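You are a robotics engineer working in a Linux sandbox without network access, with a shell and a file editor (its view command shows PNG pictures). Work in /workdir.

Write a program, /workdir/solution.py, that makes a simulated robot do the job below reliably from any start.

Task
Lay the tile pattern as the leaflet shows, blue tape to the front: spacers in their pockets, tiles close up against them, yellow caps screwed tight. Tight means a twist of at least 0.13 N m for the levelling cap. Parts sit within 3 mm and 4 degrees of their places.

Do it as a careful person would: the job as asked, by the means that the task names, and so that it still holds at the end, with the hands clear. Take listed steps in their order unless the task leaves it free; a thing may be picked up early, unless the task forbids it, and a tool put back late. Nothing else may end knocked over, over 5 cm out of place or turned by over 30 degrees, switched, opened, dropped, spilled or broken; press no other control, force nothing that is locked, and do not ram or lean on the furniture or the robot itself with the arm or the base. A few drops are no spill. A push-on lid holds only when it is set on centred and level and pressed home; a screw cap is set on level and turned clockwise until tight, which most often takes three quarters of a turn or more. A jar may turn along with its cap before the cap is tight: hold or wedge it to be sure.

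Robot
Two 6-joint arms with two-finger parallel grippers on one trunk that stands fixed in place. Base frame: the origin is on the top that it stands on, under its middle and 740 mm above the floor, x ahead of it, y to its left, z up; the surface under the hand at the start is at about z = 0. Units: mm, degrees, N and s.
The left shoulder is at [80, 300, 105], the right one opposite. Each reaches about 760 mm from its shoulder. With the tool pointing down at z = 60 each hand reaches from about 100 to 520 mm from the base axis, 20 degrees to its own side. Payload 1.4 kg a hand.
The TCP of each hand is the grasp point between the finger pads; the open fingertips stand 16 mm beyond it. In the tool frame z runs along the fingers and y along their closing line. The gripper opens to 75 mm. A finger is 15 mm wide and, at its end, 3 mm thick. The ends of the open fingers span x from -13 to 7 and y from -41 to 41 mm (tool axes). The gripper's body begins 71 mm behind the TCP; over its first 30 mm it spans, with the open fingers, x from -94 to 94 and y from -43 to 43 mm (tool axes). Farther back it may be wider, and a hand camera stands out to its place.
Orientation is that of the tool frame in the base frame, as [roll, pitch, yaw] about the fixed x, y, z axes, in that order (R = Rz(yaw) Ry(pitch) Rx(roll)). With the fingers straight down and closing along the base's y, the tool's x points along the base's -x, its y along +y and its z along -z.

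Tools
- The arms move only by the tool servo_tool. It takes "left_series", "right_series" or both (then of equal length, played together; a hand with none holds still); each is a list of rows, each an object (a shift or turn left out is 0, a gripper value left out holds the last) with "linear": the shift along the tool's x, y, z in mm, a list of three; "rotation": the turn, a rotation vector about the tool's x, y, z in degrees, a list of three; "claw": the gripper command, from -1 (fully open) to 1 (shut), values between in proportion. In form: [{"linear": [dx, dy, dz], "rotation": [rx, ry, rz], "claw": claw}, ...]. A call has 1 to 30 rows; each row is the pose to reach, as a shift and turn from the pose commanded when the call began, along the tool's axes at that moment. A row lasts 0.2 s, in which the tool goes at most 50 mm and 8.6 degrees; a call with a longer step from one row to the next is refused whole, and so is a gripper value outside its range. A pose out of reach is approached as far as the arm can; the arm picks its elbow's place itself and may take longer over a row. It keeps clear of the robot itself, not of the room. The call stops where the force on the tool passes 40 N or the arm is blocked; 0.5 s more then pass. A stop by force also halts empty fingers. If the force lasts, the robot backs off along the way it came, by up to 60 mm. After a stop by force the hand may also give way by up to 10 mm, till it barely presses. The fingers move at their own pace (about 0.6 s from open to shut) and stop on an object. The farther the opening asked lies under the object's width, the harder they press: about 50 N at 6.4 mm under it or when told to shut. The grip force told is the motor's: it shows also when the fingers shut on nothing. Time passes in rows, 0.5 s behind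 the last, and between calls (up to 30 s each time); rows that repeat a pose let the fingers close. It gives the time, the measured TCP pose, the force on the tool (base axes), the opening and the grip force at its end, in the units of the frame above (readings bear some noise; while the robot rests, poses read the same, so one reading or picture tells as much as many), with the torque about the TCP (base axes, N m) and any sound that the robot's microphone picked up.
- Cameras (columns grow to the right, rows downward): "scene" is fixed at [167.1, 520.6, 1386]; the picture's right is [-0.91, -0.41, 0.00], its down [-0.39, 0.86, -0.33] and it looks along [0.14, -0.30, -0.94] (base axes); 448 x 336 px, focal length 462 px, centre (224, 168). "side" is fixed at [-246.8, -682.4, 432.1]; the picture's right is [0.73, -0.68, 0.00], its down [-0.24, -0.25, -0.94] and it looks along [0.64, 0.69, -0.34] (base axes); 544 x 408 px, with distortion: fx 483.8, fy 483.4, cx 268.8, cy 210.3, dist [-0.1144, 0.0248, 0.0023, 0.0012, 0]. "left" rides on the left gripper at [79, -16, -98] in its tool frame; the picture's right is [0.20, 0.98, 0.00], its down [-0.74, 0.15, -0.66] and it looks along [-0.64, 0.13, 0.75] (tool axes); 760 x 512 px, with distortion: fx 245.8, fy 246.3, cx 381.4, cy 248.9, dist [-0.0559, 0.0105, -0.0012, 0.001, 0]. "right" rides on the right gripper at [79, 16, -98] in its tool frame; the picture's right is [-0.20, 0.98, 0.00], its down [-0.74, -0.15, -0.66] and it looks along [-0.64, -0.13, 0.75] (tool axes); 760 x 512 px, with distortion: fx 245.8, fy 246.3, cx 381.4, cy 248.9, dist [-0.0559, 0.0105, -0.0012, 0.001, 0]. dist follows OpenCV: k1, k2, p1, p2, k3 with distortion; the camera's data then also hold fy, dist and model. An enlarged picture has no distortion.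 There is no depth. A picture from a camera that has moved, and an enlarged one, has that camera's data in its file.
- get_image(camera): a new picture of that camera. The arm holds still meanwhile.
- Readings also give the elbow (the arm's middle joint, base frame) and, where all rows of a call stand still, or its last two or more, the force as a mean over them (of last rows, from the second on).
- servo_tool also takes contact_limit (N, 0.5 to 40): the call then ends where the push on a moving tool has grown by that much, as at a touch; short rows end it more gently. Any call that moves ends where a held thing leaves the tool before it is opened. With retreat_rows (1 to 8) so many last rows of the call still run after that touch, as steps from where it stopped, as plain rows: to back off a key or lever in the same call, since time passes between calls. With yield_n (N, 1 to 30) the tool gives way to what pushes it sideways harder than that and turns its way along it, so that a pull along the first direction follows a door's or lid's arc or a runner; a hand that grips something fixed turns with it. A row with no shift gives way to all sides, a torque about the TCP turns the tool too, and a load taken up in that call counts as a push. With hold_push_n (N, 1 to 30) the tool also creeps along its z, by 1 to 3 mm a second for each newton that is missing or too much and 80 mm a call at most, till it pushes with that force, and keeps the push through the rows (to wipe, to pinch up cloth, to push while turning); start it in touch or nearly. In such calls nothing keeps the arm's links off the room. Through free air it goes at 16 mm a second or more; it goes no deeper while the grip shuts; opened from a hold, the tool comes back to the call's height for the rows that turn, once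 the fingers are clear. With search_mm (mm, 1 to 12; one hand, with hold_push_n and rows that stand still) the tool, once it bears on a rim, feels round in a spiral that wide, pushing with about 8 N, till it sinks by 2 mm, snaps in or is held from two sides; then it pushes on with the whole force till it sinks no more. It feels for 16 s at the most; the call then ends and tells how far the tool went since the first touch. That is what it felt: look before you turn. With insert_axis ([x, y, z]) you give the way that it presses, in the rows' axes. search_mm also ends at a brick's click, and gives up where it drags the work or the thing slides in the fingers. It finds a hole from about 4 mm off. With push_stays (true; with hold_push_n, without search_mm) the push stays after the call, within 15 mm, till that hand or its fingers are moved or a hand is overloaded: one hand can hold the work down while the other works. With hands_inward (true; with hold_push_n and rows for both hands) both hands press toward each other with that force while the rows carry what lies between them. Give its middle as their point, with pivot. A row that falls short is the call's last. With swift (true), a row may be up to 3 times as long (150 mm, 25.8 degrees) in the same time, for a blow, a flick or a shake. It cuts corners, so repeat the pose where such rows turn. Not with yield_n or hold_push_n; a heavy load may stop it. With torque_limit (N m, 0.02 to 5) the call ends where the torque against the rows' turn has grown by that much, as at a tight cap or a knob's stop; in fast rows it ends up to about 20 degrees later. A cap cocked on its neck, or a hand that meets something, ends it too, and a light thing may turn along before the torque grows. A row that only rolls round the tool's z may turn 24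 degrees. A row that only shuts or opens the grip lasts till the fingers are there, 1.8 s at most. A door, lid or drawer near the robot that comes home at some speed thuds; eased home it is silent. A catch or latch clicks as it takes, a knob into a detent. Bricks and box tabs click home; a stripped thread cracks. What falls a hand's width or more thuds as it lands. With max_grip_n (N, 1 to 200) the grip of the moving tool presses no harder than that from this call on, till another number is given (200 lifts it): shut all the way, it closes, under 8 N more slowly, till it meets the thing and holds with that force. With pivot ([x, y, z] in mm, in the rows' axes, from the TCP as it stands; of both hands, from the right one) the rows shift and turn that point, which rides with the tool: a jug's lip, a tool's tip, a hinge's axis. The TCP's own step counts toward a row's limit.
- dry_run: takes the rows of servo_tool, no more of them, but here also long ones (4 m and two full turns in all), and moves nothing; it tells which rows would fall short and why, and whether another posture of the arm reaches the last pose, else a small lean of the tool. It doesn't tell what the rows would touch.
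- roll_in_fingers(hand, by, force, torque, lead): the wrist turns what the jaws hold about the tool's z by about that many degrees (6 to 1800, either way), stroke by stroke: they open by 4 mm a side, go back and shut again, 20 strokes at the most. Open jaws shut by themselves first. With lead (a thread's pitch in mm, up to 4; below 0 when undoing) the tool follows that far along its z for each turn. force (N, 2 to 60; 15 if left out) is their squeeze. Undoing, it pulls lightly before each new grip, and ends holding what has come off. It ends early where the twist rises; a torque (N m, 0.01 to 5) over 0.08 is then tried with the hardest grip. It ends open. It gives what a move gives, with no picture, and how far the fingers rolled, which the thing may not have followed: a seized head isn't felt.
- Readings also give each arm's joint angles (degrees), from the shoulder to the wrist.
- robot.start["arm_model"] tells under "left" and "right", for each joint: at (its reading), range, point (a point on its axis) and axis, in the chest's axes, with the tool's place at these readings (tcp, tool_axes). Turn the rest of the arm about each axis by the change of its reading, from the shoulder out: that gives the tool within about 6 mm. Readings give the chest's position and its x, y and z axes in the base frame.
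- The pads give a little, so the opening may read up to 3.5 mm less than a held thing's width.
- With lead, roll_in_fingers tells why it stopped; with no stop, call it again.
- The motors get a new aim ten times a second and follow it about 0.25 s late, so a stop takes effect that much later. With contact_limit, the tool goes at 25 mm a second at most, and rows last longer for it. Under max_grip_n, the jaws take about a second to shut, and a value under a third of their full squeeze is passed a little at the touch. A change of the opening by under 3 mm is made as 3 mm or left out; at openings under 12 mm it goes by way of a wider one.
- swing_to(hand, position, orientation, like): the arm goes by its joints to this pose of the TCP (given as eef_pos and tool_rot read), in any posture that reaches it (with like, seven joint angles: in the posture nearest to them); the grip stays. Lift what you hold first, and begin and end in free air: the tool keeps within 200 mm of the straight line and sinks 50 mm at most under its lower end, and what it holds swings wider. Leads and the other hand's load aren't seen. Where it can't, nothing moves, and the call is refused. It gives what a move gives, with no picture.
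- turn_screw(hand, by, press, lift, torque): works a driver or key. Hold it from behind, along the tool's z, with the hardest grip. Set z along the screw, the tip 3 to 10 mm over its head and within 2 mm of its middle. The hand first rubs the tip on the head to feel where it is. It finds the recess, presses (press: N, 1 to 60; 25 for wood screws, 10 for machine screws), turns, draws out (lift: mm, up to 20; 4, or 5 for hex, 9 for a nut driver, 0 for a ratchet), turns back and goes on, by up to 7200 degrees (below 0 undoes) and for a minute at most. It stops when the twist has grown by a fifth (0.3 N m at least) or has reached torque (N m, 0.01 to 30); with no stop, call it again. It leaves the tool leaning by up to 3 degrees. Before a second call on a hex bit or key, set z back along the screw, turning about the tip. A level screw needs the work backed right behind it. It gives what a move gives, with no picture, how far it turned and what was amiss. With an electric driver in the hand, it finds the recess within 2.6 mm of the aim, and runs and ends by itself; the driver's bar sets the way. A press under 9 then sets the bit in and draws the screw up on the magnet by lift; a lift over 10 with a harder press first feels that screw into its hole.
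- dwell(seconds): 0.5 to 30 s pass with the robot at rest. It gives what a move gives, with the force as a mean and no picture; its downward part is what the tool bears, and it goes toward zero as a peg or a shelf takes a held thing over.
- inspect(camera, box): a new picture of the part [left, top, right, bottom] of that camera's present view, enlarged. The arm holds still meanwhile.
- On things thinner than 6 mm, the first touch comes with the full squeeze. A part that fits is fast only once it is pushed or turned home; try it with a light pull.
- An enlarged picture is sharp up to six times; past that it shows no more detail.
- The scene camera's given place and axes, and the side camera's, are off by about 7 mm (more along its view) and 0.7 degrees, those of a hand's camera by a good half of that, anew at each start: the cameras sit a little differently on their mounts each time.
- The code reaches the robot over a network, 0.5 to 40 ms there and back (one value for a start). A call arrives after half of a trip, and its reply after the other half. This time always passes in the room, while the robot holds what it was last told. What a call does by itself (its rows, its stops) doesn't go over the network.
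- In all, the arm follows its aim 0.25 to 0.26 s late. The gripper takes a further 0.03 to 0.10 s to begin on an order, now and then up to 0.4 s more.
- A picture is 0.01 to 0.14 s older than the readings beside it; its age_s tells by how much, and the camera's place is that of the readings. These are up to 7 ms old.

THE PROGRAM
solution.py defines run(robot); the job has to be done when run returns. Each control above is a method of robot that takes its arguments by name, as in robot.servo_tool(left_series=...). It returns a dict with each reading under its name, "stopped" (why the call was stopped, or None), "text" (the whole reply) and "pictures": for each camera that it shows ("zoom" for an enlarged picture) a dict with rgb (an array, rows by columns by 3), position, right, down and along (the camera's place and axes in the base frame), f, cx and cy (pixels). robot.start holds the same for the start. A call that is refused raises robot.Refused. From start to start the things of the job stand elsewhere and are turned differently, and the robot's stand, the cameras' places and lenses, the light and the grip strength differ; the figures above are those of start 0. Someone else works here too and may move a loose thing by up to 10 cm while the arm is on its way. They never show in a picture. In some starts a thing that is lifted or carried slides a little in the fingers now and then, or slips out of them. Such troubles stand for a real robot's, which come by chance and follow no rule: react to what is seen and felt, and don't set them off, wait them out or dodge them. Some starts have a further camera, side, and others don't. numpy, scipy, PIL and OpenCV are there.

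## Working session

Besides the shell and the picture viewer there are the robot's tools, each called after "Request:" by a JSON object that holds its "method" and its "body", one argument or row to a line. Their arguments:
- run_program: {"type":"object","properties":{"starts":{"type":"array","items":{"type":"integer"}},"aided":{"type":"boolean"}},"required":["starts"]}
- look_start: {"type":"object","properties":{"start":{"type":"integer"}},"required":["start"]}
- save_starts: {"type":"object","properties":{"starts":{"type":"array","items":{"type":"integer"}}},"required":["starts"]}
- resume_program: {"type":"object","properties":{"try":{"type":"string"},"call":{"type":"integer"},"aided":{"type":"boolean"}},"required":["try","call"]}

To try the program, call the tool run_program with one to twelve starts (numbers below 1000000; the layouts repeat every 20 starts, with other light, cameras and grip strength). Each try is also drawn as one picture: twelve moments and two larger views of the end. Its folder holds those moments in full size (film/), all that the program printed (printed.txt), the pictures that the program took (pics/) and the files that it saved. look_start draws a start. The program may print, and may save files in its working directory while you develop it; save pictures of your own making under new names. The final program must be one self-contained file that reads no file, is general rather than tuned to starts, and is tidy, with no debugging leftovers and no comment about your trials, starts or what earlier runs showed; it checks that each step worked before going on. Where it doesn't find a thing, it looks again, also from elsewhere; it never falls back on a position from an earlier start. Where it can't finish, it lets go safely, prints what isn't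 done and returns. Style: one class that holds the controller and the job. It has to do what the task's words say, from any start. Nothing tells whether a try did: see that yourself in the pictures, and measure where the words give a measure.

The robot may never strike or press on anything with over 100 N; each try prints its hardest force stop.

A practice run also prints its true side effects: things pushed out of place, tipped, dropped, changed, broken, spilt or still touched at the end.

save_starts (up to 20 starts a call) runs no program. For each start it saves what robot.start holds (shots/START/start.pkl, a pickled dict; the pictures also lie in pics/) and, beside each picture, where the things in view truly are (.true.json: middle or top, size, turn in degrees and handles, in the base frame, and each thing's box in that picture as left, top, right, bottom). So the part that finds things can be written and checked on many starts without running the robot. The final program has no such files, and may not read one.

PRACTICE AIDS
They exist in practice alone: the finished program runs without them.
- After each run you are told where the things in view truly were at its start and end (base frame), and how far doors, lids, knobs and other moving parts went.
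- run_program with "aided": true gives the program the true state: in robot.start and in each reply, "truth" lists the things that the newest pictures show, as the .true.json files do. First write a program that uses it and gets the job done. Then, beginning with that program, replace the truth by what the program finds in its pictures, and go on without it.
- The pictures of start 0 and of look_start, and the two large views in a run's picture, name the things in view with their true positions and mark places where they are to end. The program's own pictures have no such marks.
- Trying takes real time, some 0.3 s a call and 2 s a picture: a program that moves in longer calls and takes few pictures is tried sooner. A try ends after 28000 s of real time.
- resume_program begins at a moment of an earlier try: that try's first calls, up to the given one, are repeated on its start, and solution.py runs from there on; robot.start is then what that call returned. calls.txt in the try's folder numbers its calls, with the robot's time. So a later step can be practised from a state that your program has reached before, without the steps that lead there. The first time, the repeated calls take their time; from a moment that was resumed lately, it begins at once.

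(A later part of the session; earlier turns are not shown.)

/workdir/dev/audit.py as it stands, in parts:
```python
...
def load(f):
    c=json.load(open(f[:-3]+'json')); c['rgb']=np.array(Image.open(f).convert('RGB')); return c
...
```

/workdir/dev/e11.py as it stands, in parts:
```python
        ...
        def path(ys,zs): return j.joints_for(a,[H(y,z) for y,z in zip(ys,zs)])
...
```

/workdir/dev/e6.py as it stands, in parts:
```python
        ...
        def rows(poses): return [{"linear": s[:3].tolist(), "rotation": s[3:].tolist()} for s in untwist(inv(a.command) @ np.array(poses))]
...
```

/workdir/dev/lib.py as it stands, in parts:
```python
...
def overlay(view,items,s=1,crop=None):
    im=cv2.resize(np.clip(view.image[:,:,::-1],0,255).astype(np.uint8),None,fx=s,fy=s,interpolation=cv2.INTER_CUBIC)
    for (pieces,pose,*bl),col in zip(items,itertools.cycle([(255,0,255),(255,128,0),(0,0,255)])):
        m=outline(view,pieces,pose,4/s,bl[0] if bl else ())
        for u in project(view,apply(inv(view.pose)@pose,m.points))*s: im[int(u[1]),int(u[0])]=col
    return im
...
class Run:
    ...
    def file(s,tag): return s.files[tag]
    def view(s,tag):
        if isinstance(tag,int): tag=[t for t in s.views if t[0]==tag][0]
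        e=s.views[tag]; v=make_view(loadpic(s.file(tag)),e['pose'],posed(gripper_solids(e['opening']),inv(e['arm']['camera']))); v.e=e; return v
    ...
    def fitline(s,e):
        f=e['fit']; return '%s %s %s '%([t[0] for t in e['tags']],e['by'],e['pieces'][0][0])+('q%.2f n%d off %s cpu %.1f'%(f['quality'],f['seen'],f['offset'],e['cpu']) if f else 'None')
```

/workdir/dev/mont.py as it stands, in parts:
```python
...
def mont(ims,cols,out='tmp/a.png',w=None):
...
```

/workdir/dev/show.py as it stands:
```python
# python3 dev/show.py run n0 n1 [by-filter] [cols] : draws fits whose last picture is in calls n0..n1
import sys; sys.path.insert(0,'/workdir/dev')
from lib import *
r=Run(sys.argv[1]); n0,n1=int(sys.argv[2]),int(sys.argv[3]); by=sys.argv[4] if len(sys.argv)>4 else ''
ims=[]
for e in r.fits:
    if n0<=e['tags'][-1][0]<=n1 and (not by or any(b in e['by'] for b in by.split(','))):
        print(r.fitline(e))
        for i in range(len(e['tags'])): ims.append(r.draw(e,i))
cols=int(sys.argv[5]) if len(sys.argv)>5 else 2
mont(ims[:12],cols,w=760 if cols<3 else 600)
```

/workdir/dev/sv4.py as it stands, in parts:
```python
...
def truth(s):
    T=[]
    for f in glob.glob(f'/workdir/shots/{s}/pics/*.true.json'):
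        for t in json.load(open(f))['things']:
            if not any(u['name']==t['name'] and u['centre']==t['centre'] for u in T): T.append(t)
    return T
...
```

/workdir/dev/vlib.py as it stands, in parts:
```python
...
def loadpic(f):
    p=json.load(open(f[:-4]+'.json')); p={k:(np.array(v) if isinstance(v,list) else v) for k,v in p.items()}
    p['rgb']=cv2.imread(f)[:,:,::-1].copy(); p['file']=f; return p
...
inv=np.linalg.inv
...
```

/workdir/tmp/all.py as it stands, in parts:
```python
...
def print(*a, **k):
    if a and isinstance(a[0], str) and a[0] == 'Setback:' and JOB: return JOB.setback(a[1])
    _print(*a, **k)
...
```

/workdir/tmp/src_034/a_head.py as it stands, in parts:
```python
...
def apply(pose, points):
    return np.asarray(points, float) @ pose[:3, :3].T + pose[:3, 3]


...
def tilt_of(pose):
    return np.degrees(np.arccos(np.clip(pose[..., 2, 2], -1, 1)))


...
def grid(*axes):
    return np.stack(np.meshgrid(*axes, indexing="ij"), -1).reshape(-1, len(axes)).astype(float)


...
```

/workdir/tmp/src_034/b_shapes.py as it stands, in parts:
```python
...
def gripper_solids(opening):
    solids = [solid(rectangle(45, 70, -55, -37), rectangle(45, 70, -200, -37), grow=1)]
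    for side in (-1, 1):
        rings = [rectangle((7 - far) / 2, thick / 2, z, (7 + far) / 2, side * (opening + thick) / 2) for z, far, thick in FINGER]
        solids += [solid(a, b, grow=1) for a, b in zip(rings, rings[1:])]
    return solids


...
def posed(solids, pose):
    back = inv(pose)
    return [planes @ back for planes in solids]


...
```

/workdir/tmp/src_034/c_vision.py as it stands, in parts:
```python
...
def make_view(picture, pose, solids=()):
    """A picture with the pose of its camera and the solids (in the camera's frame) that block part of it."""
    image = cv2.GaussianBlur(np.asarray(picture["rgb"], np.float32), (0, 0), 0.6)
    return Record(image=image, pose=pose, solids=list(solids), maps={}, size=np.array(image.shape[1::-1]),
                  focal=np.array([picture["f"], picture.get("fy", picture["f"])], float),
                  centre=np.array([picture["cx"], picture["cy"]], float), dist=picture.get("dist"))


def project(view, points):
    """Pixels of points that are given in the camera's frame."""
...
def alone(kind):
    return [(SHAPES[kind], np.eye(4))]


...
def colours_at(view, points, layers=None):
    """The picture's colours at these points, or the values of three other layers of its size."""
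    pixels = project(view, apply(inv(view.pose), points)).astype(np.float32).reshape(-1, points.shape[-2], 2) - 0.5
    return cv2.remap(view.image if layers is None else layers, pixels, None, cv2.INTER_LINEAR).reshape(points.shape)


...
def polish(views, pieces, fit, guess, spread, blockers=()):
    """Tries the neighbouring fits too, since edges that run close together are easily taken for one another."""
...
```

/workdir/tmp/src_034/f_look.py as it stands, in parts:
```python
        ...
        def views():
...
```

View /workdir/tmp/a.png

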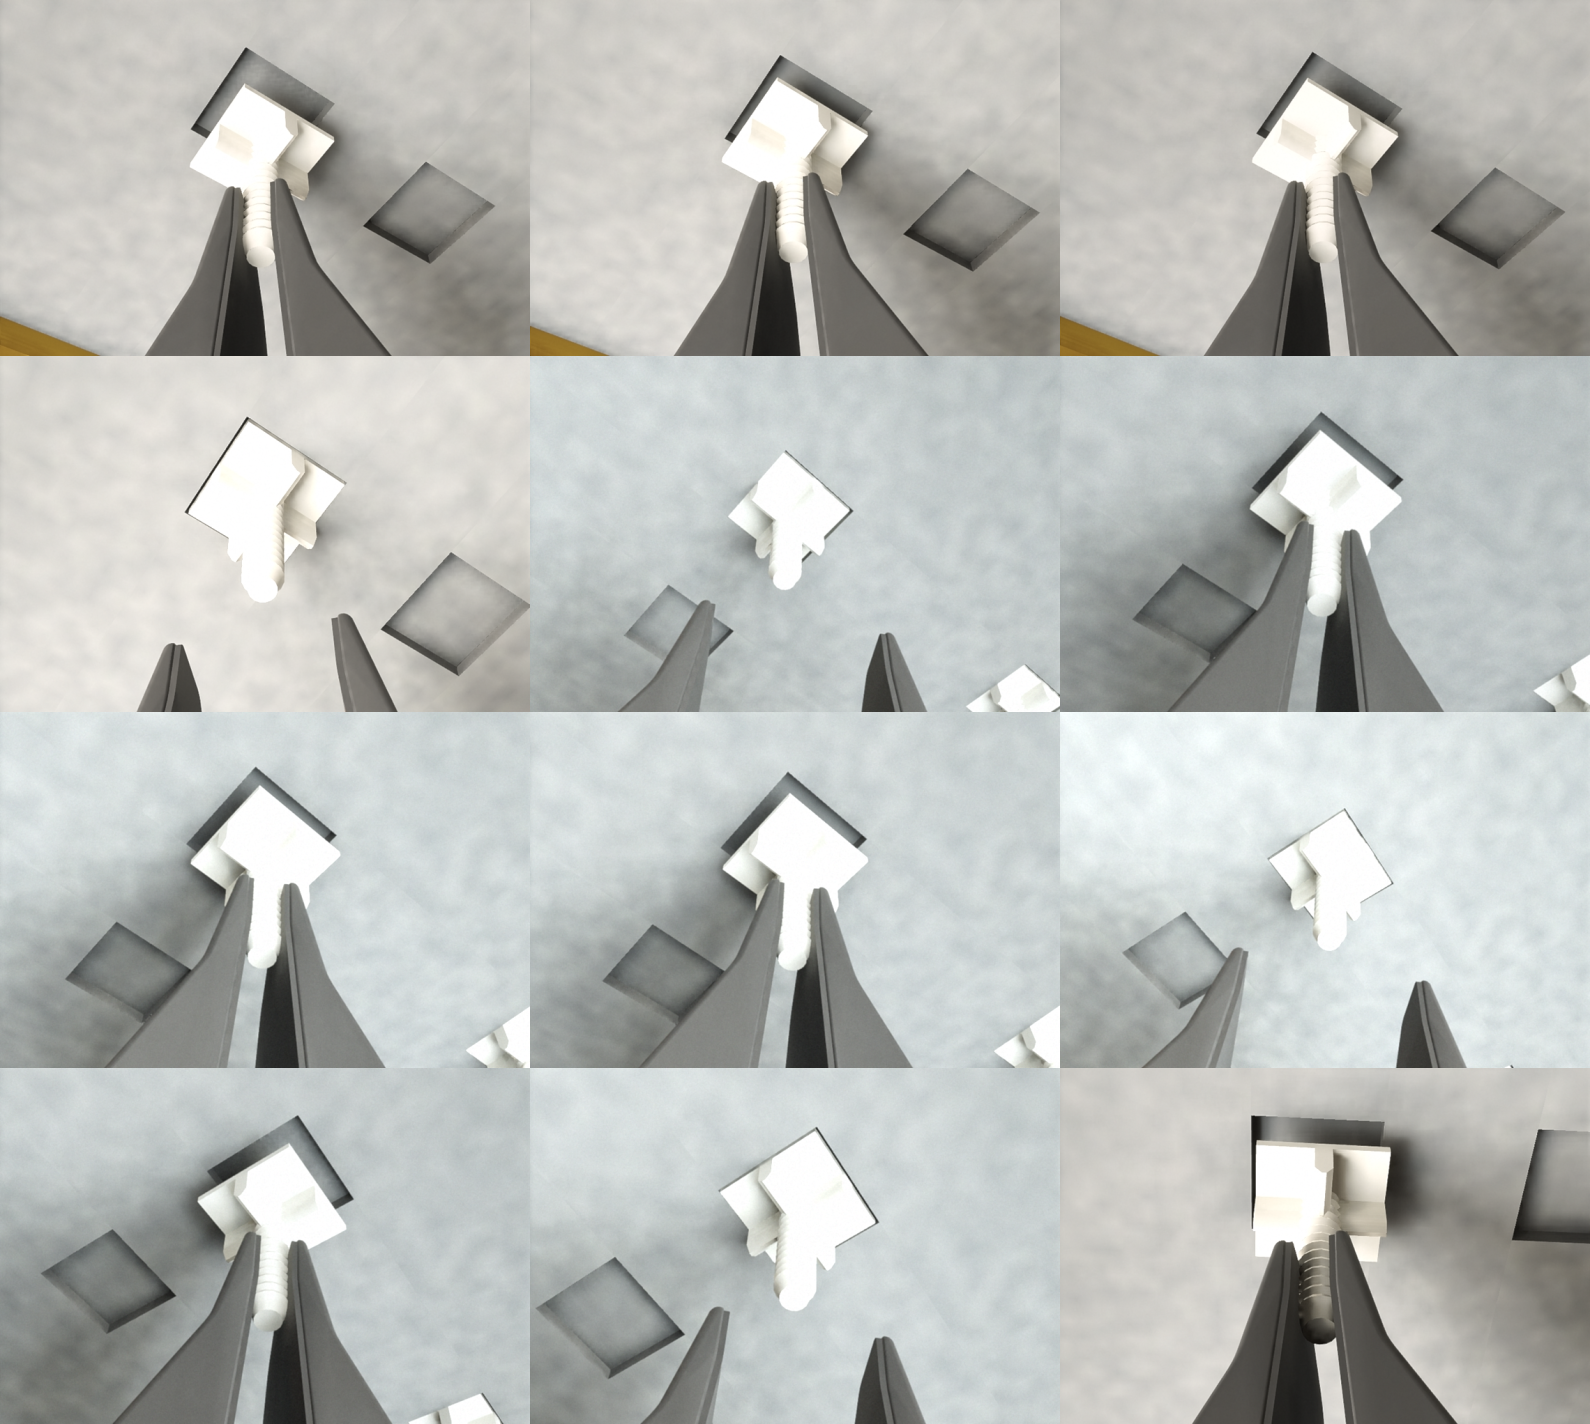

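```bash
cd /workdir; cat dev/lib.py; python3 dev/show.py 035_start601 165 200 genexpr 3 | cut -c1-200
```

```text
import sys,time,os,pickle,json,glob; sys.path.insert(0,'/workdir/dev')
exec(''.join(open(f'/workdir/src/{n}.py').read() for n in('a_head','b_shapes','c_vision','d_kin')))
from vlib import loadpic,mont
np.set_printoptions(precision=2,suppress=True,linewidth=200)
def overlay(view,items,s=1,crop=None):
    im=cv2.resize(np.clip(view.image[:,:,::-1],0,255).astype(np.uint8),None,fx=s,fy=s,interpolation=cv2.INTER_CUBIC)
    for (pieces,pose,*bl),col in zip(items,itertools.cycle([(255,0,255),(255,128,0),(0,0,255)])):
        m=outline(view,pieces,pose,4/s,bl[0] if bl else ())
        for u in project(view,apply(inv(view.pose)@pose,m.points))*s: im[int(u[1]),int(u[0])]=col
    return im
def shape_opt(groups,make,g0,gs,spread,reaches,verbose=True):
    """groups: list of Record(views=[(view,arg)], pose, blockers). make(g,arg)->shape"""
    g=np.array(g0,float); gs=np.array(gs,float); free=np.nonzero(gs>0)[0]
    for G in groups: G.off=np.zeros(6)
    for reach in reaches:
        obs=[]
        for gi,G in enumerate(groups):
            pose=G.pose@twist(G.off)
            for v,arg in G.views:
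                S=make(g,arg); m=outline(v,[(S,np.eye(4))],pose,4,getattr(G,'blockers',()))
                if len(m.points)<6: continue
                tc=inv(v.pose); eye=inv(tc@pose)[:3,3]
                def E(S): return np.r_[S.edges,flank_edges(S,eye)]
                e=E(S)[m.index]; t=norm(m.points-e[:,:3],axis=1)/norm(e[:,3:6]-e[:,:3],axis=1)
                loc=apply(tc@pose,m.points); px=project(v,loc); w=project(v,apply(tc@pose,m.points+.1*m.ways))-px; w/=norm(w,axis=1)[:,None]+1e-12; n=np.c_[w[:,1],-w[:,0]]
                win=np.maximum(reach*v.focal[0]/loc[:,2],2.); pl,stg=crossings(v,px,w,win,m.signs)
                vo=stg*np.exp(-.5*(pl/(win[:,None]*.6))**2); b=vo.argmax(1); r=np.arange(len(b)); d=pl[r,b]; wt=vo[r,b]
                Jp=np.stack([((project(v,apply(tc@G.pose@twist(G.off+.01*k),m.points))-px)*n).sum(1)/.01 for k in np.eye(6)],1)
                Jg=[]
                for k in free:
                    g2=g.copy(); g2[k]+=.01; e2=E(make(g2,arg))[m.index]; P=e2[:,:3]+t[:,None]*(e2[:,3:6]-e2[:,:3]); Jg.append(((project(v,apply(tc@pose,P))-px)*n).sum(1)/.01)
                obs.append((gi,np.array(Jg).T,Jp,d,wt,m.index,d*loc[:,2]/v.focal[0]))
        N=len(free)+6*len(groups); H=np.zeros((N,N)); bb=np.zeros(N)
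        for gi,Jg,Jp,d,wt,_,_ in obs:
            idx=np.r_[np.arange(len(free)),len(free)+6*gi+np.arange(6)]; J=np.c_[Jg,Jp]; H[np.ix_(idx,idx)]+=J.T@(J*wt[:,None]); bb[idx]+=J.T@(wt*d)
        pr=1/np.r_[gs[free],np.tile(spread,len(groups))]**2; x0=np.r_[(g-g0)[free],np.concatenate([G.off for G in groups])]
        dx=np.linalg.solve(H+np.diag(pr),bb-pr*x0); g[free]+=dx[:len(free)]
        for gi,G in enumerate(groups): G.off+=dx[len(free)+6*gi:][:6]
    if verbose: print('g',g,'q %.2f'%np.mean(np.concatenate([o[4] for o in obs])),'rms px %.2f'%np.sqrt(np.average(np.concatenate([o[3] for o in obs])**2,weights=np.concatenate([o[4] for o in obs]))),'\n sd',np.sqrt(np.diag(inv(H+np.diag(pr))))[:len(free)])
    return g,obs
class Run:
    def __init__(s,d):
        s.d=d if os.path.isdir(d) else glob.glob(f'/workdir/runs/{d}')[0]; s.D=pickle.load(open(s.d+'/log.pkl','rb')); s.log=s.D['log']
        s.views={e['tag']:e for e in s.log if e['kind']=='view'}; s.fits=[e for e in s.log if e['kind']=='fit']
        fs=sorted(glob.glob(s.d+'/pics/*.png'),key=lambda f:int(os.path.basename(f).split('_')[0])); tags=s.D.get('pics') or list(s.views); s.files=dict(zip(tags[::-1],fs[::-1]))
    def file(s,tag): return s.files[tag]
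    def view(s,tag):
        if isinstance(tag,int): tag=[t for t in s.views if t[0]==tag][0]
        e=s.views[tag]; v=make_view(loadpic(s.file(tag)),e['pose'],posed(gripper_solids(e['opening']),inv(e['arm']['camera']))); v.e=e; return v
    def arm(s,h): return Record(**s.D['arms'][h])
    def draw(s,e,i=0,sc=1):
        v=s.view(e['tags'][i]); P=[(SHAPES[n] if n!='other' else finger_shape(v.e['opening']),T) for n,T in e['pieces']]
        if e['pieces'][0][0]=='other': v.solids=[]
        im=overlay(v,[(P,e['fit']['pose'] if e['fit'] else e['guess'],e['blockers'])],sc)
        cv2.putText(im,'%d %s q%.2f'%(e['tags'][i][0],e['by'],e['fit']['quality'] if e['fit'] else -1),(5,20),0,.6,(255,0,0),2); return im
    def fitline(s,e):
        f=e['fit']; return '%s %s %s '%([t[0] for t in e['tags']],e['by'],e['pieces'][0][0])+('q%.2f n%d off %s cpu %.1f'%(f['quality'],f['seen'],f['offset'],e['cpu']) if f else 'None')
[167] <genexpr> spacer q0.46 n267 off [-0.07  0.09  1.06  0.18  0.22 -0.25] cpu 0.2
[167] <genexpr> spacer q0.46 n267 off [-0.07  0.09  1.06  0.19  0.22 -0.25] cpu 0.4
[175] <genexpr> spacer q0.48 n273 off [ 0.02  0.07 -0.39 -0.32 -0.71 -0.31] cpu 0.2
[175] <genexpr> spacer q0.47 n273 off [ 0.03  0.08 -0.48 -0.39 -0.84 -0.34] cpu 0.4
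[183] <genexpr> spacer q0.49 n263 off [ 0.35  0.14 -1.1  -0.58 -1.23 -0.38] cpu 0.2
[183] <genexpr> spacer q0.49 n263 off [ 0.36  0.15 -1.16 -0.61 -1.3  -0.39] cpu 0.4
[191] <genexpr> spacer q0.47 n268 off [ 0.15  0.1  -0.7  -0.51 -0.87 -0.16] cpu 0.3
[191] <genexpr> spacer q0.47 n268 off [ 0.14  0.1  -0.69 -0.51 -0.87 -0.15] cpu 0.4
[199] <genexpr> spacer q0.50 n259 off [-0.21  0.11  0.28 -0.15 -0.25 -0.09] cpu 0.3
[199] <genexpr> spacer q0.49 n260 off [-0.2   0.11  0.11 -0.22 -0.53 -0.12] cpu 0.4
```

View /workdir/tmp/a.png

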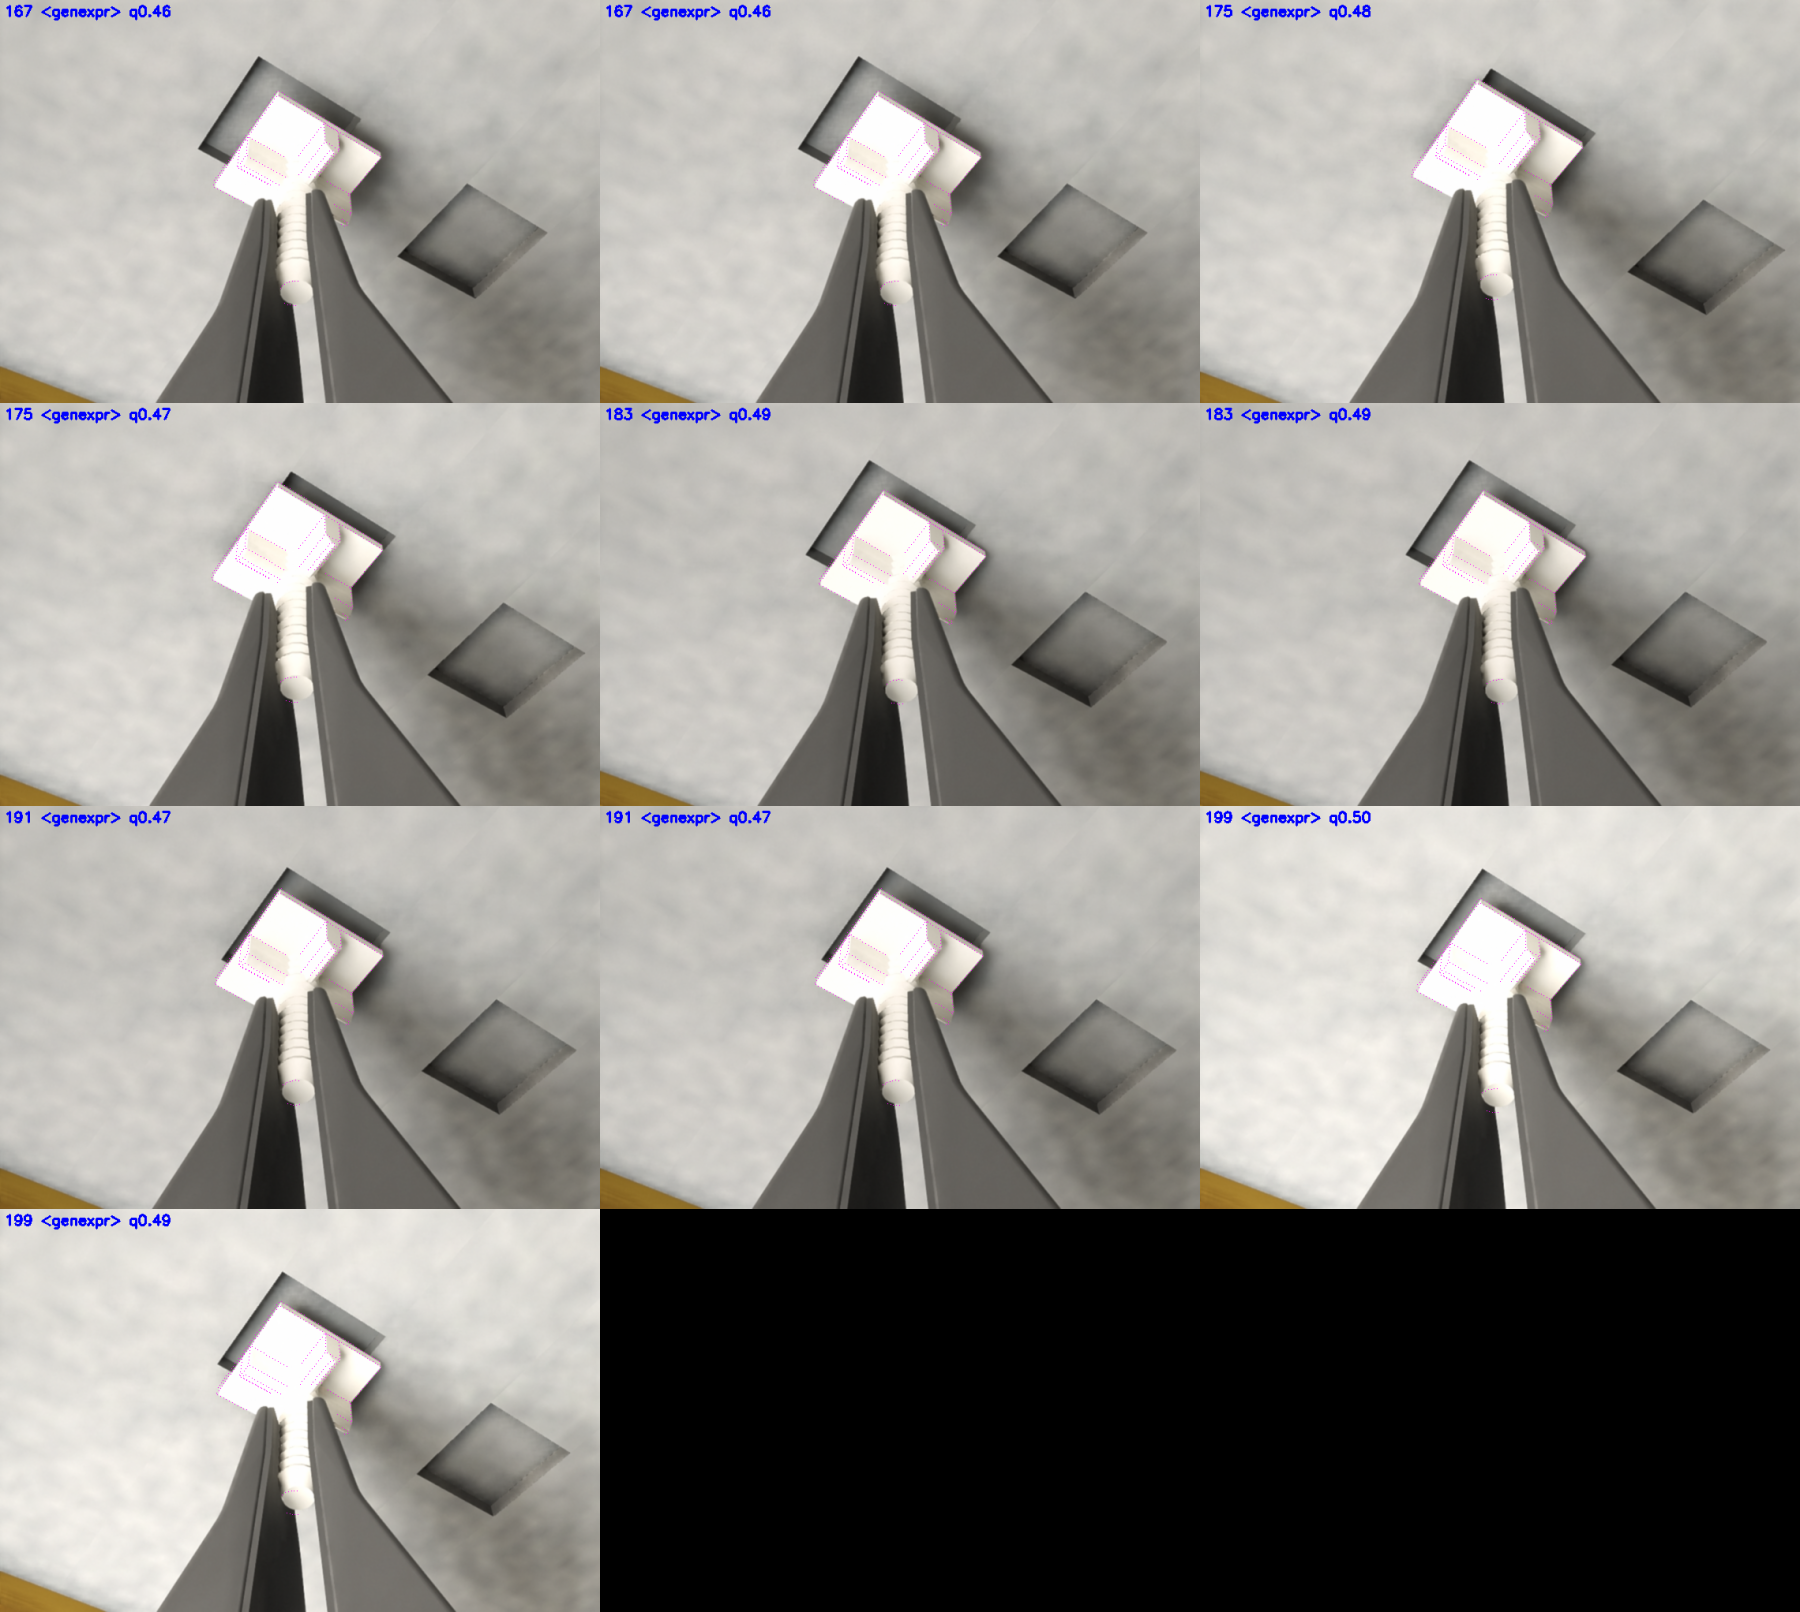

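```bash
cd /workdir; cat > tmp/tt2.py <<'E'
import sys,pickle,numpy as np
run,a,b=sys.argv[1],int(sys.argv[2]),int(sys.argv[3])
T=pickle.load(open(f'runs/{run}/truth.pkl','rb')); board=None
kinds=sys.argv[4:] or ['tile']
for n,stack,things in T:
    things=things['things'] if isinstance(things,dict) else things
    for t in things:
        if t['name']=='backer board': board=t
    if not a<=n<=b or not board: continue
    c,s=np.cos(np.radians(board['yaw'])),np.sin(np.radians(board['yaw'])); out=[]
    for t in things:
        d=np.array(t['centre'][:2])-board['centre'][:2]; u,v=c*d[0]+s*d[1],-s*d[0]+c*d[1]
        if any(k in t['name'] for k in kinds) and abs(u)<170 and abs(v)<120: out.append('(%.1f,%.1f,%.1f,%.0f)'%(u,v,t['centre'][2],(t['yaw']-board['yaw']+45)%90-45))
    print(n,stack[-3:-1],' '.join(out))
print(board); print([t for t in things if 'spacer' in t['name']][:1])
E
python3 tmp/tt2.py 035_start601 117 313 spacer | grep -v "'get_im\|look_closely" | cut -c1-170 | head -70
```

```text
117 ['follow', 'follow'] (-49.1,-24.4,51.0,0)
118 ['sight_both', 'look'] (-49.1,-24.4,51.0,0)
120 ['follow', 'follow'] (-53.7,-28.8,46.0,0)
121 ['follow', 'follow'] (-53.6,-29.8,45.0,0)
122 ['follow', 'follow'] (-52.7,-28.7,49.0,1)
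123 ['follow', 'follow'] (-52.7,-28.7,44.0,0)
124 ['follow', 'follow'] (-53.6,-29.8,49.0,0)
125 ['sight_both', 'look'] (-53.6,-29.8,49.0,0)
127 ['follow', 'follow'] (-51.8,-27.6,41.0,0)
128 ['let_go', 'set_fingers'] (-51.8,-27.6,41.0,0)
129 ['follow', 'follow'] (-51.8,-27.6,41.0,0)
130 ['check', 'look'] (-51.8,-27.6,41.0,0)
132 ['follow', 'follow'] (-51.8,-27.6,41.0,0)
134 ['follow', 'follow'] (-51.8,-27.6,41.0,0)
135 ['follow', 'follow'] (-51.8,-27.6,41.0,0)
136 ['take', 'set_fingers'] (-51.8,-27.6,41.0,0)
137 ['follow', 'follow'] (-51.8,-27.6,41.0,0) (-52.7,28.5,50.0,0)
138 ['sight_both', 'look'] (-51.8,-27.6,41.0,0) (-52.7,28.5,50.0,0)
140 ['follow', 'follow'] (-51.8,-27.6,41.0,0) (-51.6,27.6,46.0,0)
141 ['follow', 'follow'] (-51.8,-27.6,41.0,0) (-52.6,27.5,41.0,0)
142 ['let_go', 'set_fingers'] (-51.8,-27.6,41.0,0) (-52.6,27.5,41.0,0)
143 ['follow', 'follow'] (-51.8,-27.6,41.0,0) (-52.6,27.5,41.0,0)
144 ['check', 'look'] (-51.8,-27.6,41.0,0) (-52.6,27.5,41.0,0)
146 ['recover', 'set_fingers'] (-51.8,-27.6,41.0,0) (-52.6,27.5,41.0,0)
147 ['follow', 'follow'] (-51.8,-27.6,41.0,0) (-52.6,27.5,41.0,0)
149 ['follow', 'follow'] (-51.8,-27.6,41.0,0) (-52.6,27.5,41.0,0)
150 ['take', 'set_fingers'] (-51.8,-27.6,41.0,0) (-51.6,27.6,41.0,0)
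151 ['follow', 'follow'] (-51.8,-27.6,41.0,0) (-52.6,27.5,53.0,1)
152 ['sight_both', 'look'] (-51.8,-27.6,41.0,0) (-52.6,27.5,53.0,1)
154 ['follow', 'follow'] (-51.8,-27.6,41.0,0) (-52.4,25.5,46.0,0)
155 ['follow', 'follow'] (-51.8,-27.6,41.0,0) (-52.5,26.5,41.0,1)
156 ['let_go', 'set_fingers'] (-51.8,-27.6,41.0,0) (-52.5,26.5,41.0,0)
157 ['follow', 'follow'] (-51.8,-27.6,41.0,0) (-52.5,26.5,41.0,0)
158 ['check', 'look'] (-51.8,-27.6,41.0,0) (-52.5,26.5,41.0,0)
160 ['follow', 'follow'] (-51.8,-27.6,41.0,0) (-52.5,26.5,41.0,0)
162 ['follow', 'follow'] (-51.8,-27.6,41.0,0) (-52.5,26.5,41.0,0)
163 ['follow', 'follow'] (-51.8,-27.6,41.0,0) (-52.5,26.5,41.0,0)
164 ['take', 'set_fingers'] (-51.8,-27.6,41.0,0) (-52.5,26.5,41.0,0)
165 ['follow', 'follow'] (51.2,-22.6,52.0,0) (-51.8,-27.6,41.0,0) (-52.5,26.5,41.0,0)
166 ['sight_both', 'look'] (51.2,-22.6,52.0,0) (-51.8,-27.6,41.0,0) (-52.5,26.5,41.0,0)
168 ['follow', 'follow'] (52.6,-27.5,44.0,0) (-51.8,-27.6,41.0,0) (-52.5,26.5,41.0,0)
169 ['follow', 'follow'] (54.4,-25.4,45.0,1) (-51.8,-27.6,41.0,0) (-52.5,26.5,41.0,0)
170 ['follow', 'follow'] (54.4,-25.4,44.0,1) (-51.8,-27.6,41.0,0) (-52.5,26.5,41.0,0)
171 ['follow', 'follow'] (54.4,-25.4,47.0,1) (-51.8,-27.6,41.0,0) (-52.5,26.5,41.0,0)
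172 ['follow', 'follow'] (51.6,-27.6,41.0,1) (-51.8,-27.6,41.0,0) (-52.5,26.5,41.0,0)
173 ['follow', 'follow'] (52.7,-28.5,46.0,1) (-51.8,-27.6,41.0,0) (-52.5,26.5,41.0,0)
174 ['sight_both', 'look'] (52.7,-28.5,46.0,1) (-51.8,-27.6,41.0,0) (-52.5,26.5,41.0,0)
176 ['follow', 'follow'] (55.2,-23.3,45.0,0) (-51.8,-27.6,41.0,0) (-52.5,26.5,41.0,0)
177 ['follow', 'follow'] (55.2,-22.3,47.0,0) (-51.8,-27.6,41.0,0) (-52.5,26.5,41.0,0)
178 ['follow', 'follow'] (55.3,-24.3,45.0,1) (-51.8,-27.6,41.0,0) (-52.5,26.5,41.0,0)
179 ['follow', 'follow'] (55.3,-24.3,47.0,0) (-51.8,-27.6,41.0,0) (-52.5,26.5,41.0,0)
180 ['follow', 'follow'] (53.2,-23.4,45.0,1) (-51.8,-27.6,41.0,0) (-52.5,26.5,41.0,0)
181 ['follow', 'follow'] (54.2,-22.4,45.0,0) (-51.8,-27.6,41.0,0) (-52.5,26.5,41.0,0)
182 ['sight_both', 'look'] (54.2,-22.4,45.0,0) (-51.8,-27.6,41.0,0) (-52.5,26.5,41.0,0)
184 ['follow', 'follow'] (54.5,-26.3,44.0,1) (-51.8,-27.6,41.0,0) (-52.5,26.5,41.0,0)
185 ['follow', 'follow'] (54.5,-26.3,45.0,1) (-51.8,-27.6,41.0,0) (-52.5,26.5,41.0,0)
186 ['follow', 'follow'] (51.5,-26.6,41.0,0) (-51.8,-27.6,41.0,0) (-52.5,26.5,41.0,0)
187 ['follow', 'follow'] (51.5,-26.6,44.0,0) (-51.8,-27.6,41.0,0) (-52.5,26.5,41.0,0)
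188 ['follow', 'follow'] (52.5,-26.5,41.0,1) (-51.8,-27.6,41.0,0) (-52.5,26.5,41.0,0)
189 ['follow', 'follow'] (53.5,-26.4,47.0,1) (-51.8,-27.6,41.0,0) (-52.5,26.5,41.0,0)
190 ['sight_both', 'look'] (53.5,-26.4,47.0,1) (-51.8,-27.6,41.0,0) (-52.5,26.5,41.0,0)
192 ['follow', 'follow'] (53.3,-24.4,45.0,0) (-51.8,-27.6,41.0,0) (-52.5,26.5,41.0,0)
193 ['follow', 'follow'] (53.3,-24.4,49.0,0) (-51.8,-27.6,41.0,0) (-52.5,26.5,41.0,0)
194 ['follow', 'follow'] (52.3,-23.5,45.0,1) (-51.8,-27.6,41.0,0) (-52.5,26.5,41.0,0)
195 ['follow', 'follow'] (53.2,-22.5,49.0,1) (-51.8,-27.6,41.0,0) (-52.5,26.5,41.0,0)
196 ['follow', 'follow'] (55.3,-24.3,45.0,1) (-51.8,-27.6,41.0,0) (-52.5,26.5,41.0,0)
197 ['follow', 'follow'] (56.3,-24.2,45.0,1) (-51.8,-27.6,41.0,0) (-52.5,26.5,41.0,0)
198 ['sight_both', 'look'] (56.3,-24.2,45.0,1) (-51.8,-27.6,41.0,0) (-52.5,26.5,41.0,0)
200 ['follow', 'follow'] (52.5,-26.5,41.0,1) (-51.8,-27.6,41.0,0) (-52.5,26.5,41.0,0)
201 ['let_go', 'set_fingers'] (52.5,-26.5,41.0,1) (-51.8,-27.6,41.0,0) (-52.5,26.5,41.0,0)
```

```bash
cd /workdir; nproc; cat > dev/bloom.py <<'E'
# python3 dev/bloom.py : collects the checks of spacers in pockets
import sys; sys.path.insert(0,'/workdir/dev')
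from lib import *
from multiprocessing import Pool
def one(d):
    try: r=Run(d)
    except Exception as e: return []
    out=[]; prev=None
    for e in r.fits:
        if e['by']=='sight_board' and e['fit']: prev=e
        elif e['by']=='sight_part' and e['fit'] and prev and e['tags'][0] in prev['tags'] and e['pieces'][0][0]in('spacer','tile','cap'):
            L=inv(prev['fit']['pose'])@e['fit']['pose']; k=e['pieces'][0][0]
            if k=='spacer' and (np.abs(np.abs(L[:2,3])-[52,27])<2.2).all() and tilt_of(L)<3:
                try: out.append((d,[r.file(t) for t in prev['tags']],[r.views[t] for t in prev['tags']],prev,e))
                except KeyError: pass
    return out
if __name__=='__main__':
    ds=[d for d in sorted(glob.glob('/workdir/runs/0[123]*')) if os.path.exists(d+'/log.pkl') and int(os.path.basename(d)[:3])>=15]
    with Pool(4) as p: R=sum(p.map(one,ds),[])
    print(len(R)); pickle.dump(R,open('tmp/bloom.pkl','wb'))
E
python3 dev/bloom.py
cat > dev/bloom2.py <<'E'
import sys; sys.path.insert(0,'/workdir/dev')
from lib import *
R=pickle.load(open('tmp/bloom.pkl','rb')); rows={}
for d,files,vs,b,e in R:
    v=make_view(loadpic(files[1]),vs[1]['pose'],posed(gripper_solids(vs[1]['opening']),inv(vs[1]['arm']['camera'])))
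    f=polish([v],alone('spacer'),Record(**e['fit']),e['guess'],e['spread'],e['blockers'])
    L=inv(b['fit']['pose'])@f.pose
    c=colours_at(v,apply(f.pose,grid([-7,7],[-7,7],[4])))
    rows.setdefault(os.path.basename(d),[]).append('%5.1f(%3d q%.1f)'%(L[2,3]+4,np.median(c.min(1)),f.quality))
for k,v in rows.items(): print('%-14s'%k,' '.join(v[:7]))
E
python3 dev/bloom2.py
```

```text
2
76
029_start17      0.6(217 q0.7)   1.0(160 q0.7)   1.0(215 q0.7)   1.1(217 q0.7)
029_start18      0.3(207 q0.7)   0.6(200 q0.6)   0.7(174 q0.7)   1.0(178 q0.6)
029_start19      0.2(153 q0.7)   0.5(191 q0.7)   0.2(224 q0.6)
029_start2       0.6(190 q0.8)   0.1(196 q0.7)  -0.0(196 q0.7)
029_start4       0.2(179 q0.6)   0.8(168 q0.6)   0.3(197 q0.6)   0.6(189 q0.7)
029_start8       0.2(242 q0.6)   0.6(192 q0.6)   0.5(217 q0.6)   0.8(210 q0.6)
032_start402     0.4(206 q0.7)   0.8(253 q0.6)   0.7(246 q0.7)   0.3(154 q0.8)
032_start403     0.6(167 q0.7)   0.5(143 q0.7)  -0.1(221 q0.6)   0.8(221 q0.7)
032_start408     0.1(189 q0.7)   0.3(209 q0.6)   0.4(198 q0.7)   0.5(186 q0.7)
032_start512     0.6(213 q0.6)   0.5(226 q0.6)   0.6(224 q0.6)   0.4(189 q0.7)
032_start515     0.5(179 q0.7)   0.7(199 q0.6)   0.9(216 q0.7)  -0.2(181 q0.7)
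032_start516     0.5(220 q0.7)   0.3(183 q0.6)   0.3(199 q0.6)   0.3(210 q0.6)
032_start522     0.9(188 q0.7)   1.1(190 q0.6)   0.8(186 q0.7)  -0.4(104 q0.6)
032_start538     0.4(187 q0.7)   0.6(200 q0.8)   0.4(196 q0.7)   0.2(155 q0.8)
035_start402     0.8(236 q0.7)   1.0(251 q0.6)   0.5(237 q0.7)   0.1(158 q0.7)
035_start601     0.8(232 q0.6)   3.2(247 q0.5)   0.6(244 q0.6)   2.2(247 q0.5)   1.0(253 q0.5)   1.0(238 q0.7)
035_start602     0.3(185 q0.7)  -0.1(199 q0.7)   0.0(213 q0.7)   0.1(178 q0.7)
035_start609     0.2(175 q0.7)   0.4(163 q0.7)   0.6(162 q0.7)   0.8(163 q0.7)
035_start618     0.9(137 q0.7)   0.9(173 q0.7)   0.9(215 q0.7)   0.3(208 q0.7)
```

```bash
cd /workdir; cat > tmp/p.py <<'E'
import sys; sys.path.insert(0,'/workdir/dev')
from lib import *
r=Run('035_start601')
ims=[]
for e in r.fits:
    if e['by']=='sight_part' and e['tags'][0][0] in (145,204,159):
        print(r.fitline(e)); v=r.view(e['tags'][0]); P=alone('spacer')
        f=polish([v],P,Record(**e['fit']),e['guess'],e['spread'],e['blockers'])
        c=project(v,apply(inv(v.pose)@f.pose,[[0,0,8]]))[0]; x,y=(c*2.5).astype(int)
        im=overlay(v,[(P,f.pose,e['blockers'])],2.5); ims.append(im[max(y-300,0):y+300,x-300:x+300])
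        raw=loadpic(r.file(e['tags'][0]))['rgb']; x,y=c.astype(int); print(v.focal, raw[y-30,x-75:x-35,1]); print(raw[y-30,x+25:x+75,1])
mont(ims,3,w=600)
E
python3 tmp/p.py
```

```text
[145] sight_part spacer q0.50 n440 off [-1.28 -1.16  2.51  0.24 -0.91  0.  ] cpu 0.4
[1204.8 1204.8] [255 255 254 255 255 255 255 254 255 255 255 255 255 254 254 254 254 255 254 254 255 255 254 254 255 255 255 253 254 255 253 252 252 250 251 251 251 251 251 250]
[254 254 255 255 255 255 255 255 255 255 255 255 225 185 189 194 209 212 168 141 146 148 150 154 158 160 165 173 182 191 199 206 211 216 220 225 230 232 236 237 240 243 246 247 250 251 254 255 254
 255]
[159] sight_part spacer q0.65 n418 off [-0.96 -0.65 -0.07  0.02 -0.09  0.04] cpu 0.4
[1211.9 1211.9] [255 254 255 255 255 254 254 254 255 255 255 254 255 255 255 254 255 254 255 255 255 255 255 255 255 255 254 255 255 255 255 255 254 255 255 253 254 255 255 254]
[ 91  98 107 110 113 118 132 140 141 143 144 143 142 144 146 148 148 149 152 153 154 156 159 162 163 164 165 165 167 167 170 171 170 170 171 172 175 176 176 177 179 178 180 179 180 182 182 183 184
 184]
[204] sight_part spacer q0.52 n436 off [ 0.11 -0.45 -0.13  0.21 -0.32 -0.33] cpu 0.4
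[1205.9 1205.9] [254 255 255 255 254 255 255 254 254 255 254 254 255 255 255 255 255 255 255 255 254 253 252 252 253 252 249 248 248 247 247 246 246 246 247 247 247 249 249 248]
[255 255 255 255 255 255 255 255 255 255 254 253 255 255 195 178 188 197 210 178 132 145 150 151 155 161 166 173 179 186 193 197 202 207 211 214 217 220 222 226 228 231 234 236 238 240 242 245 245
 248]
```

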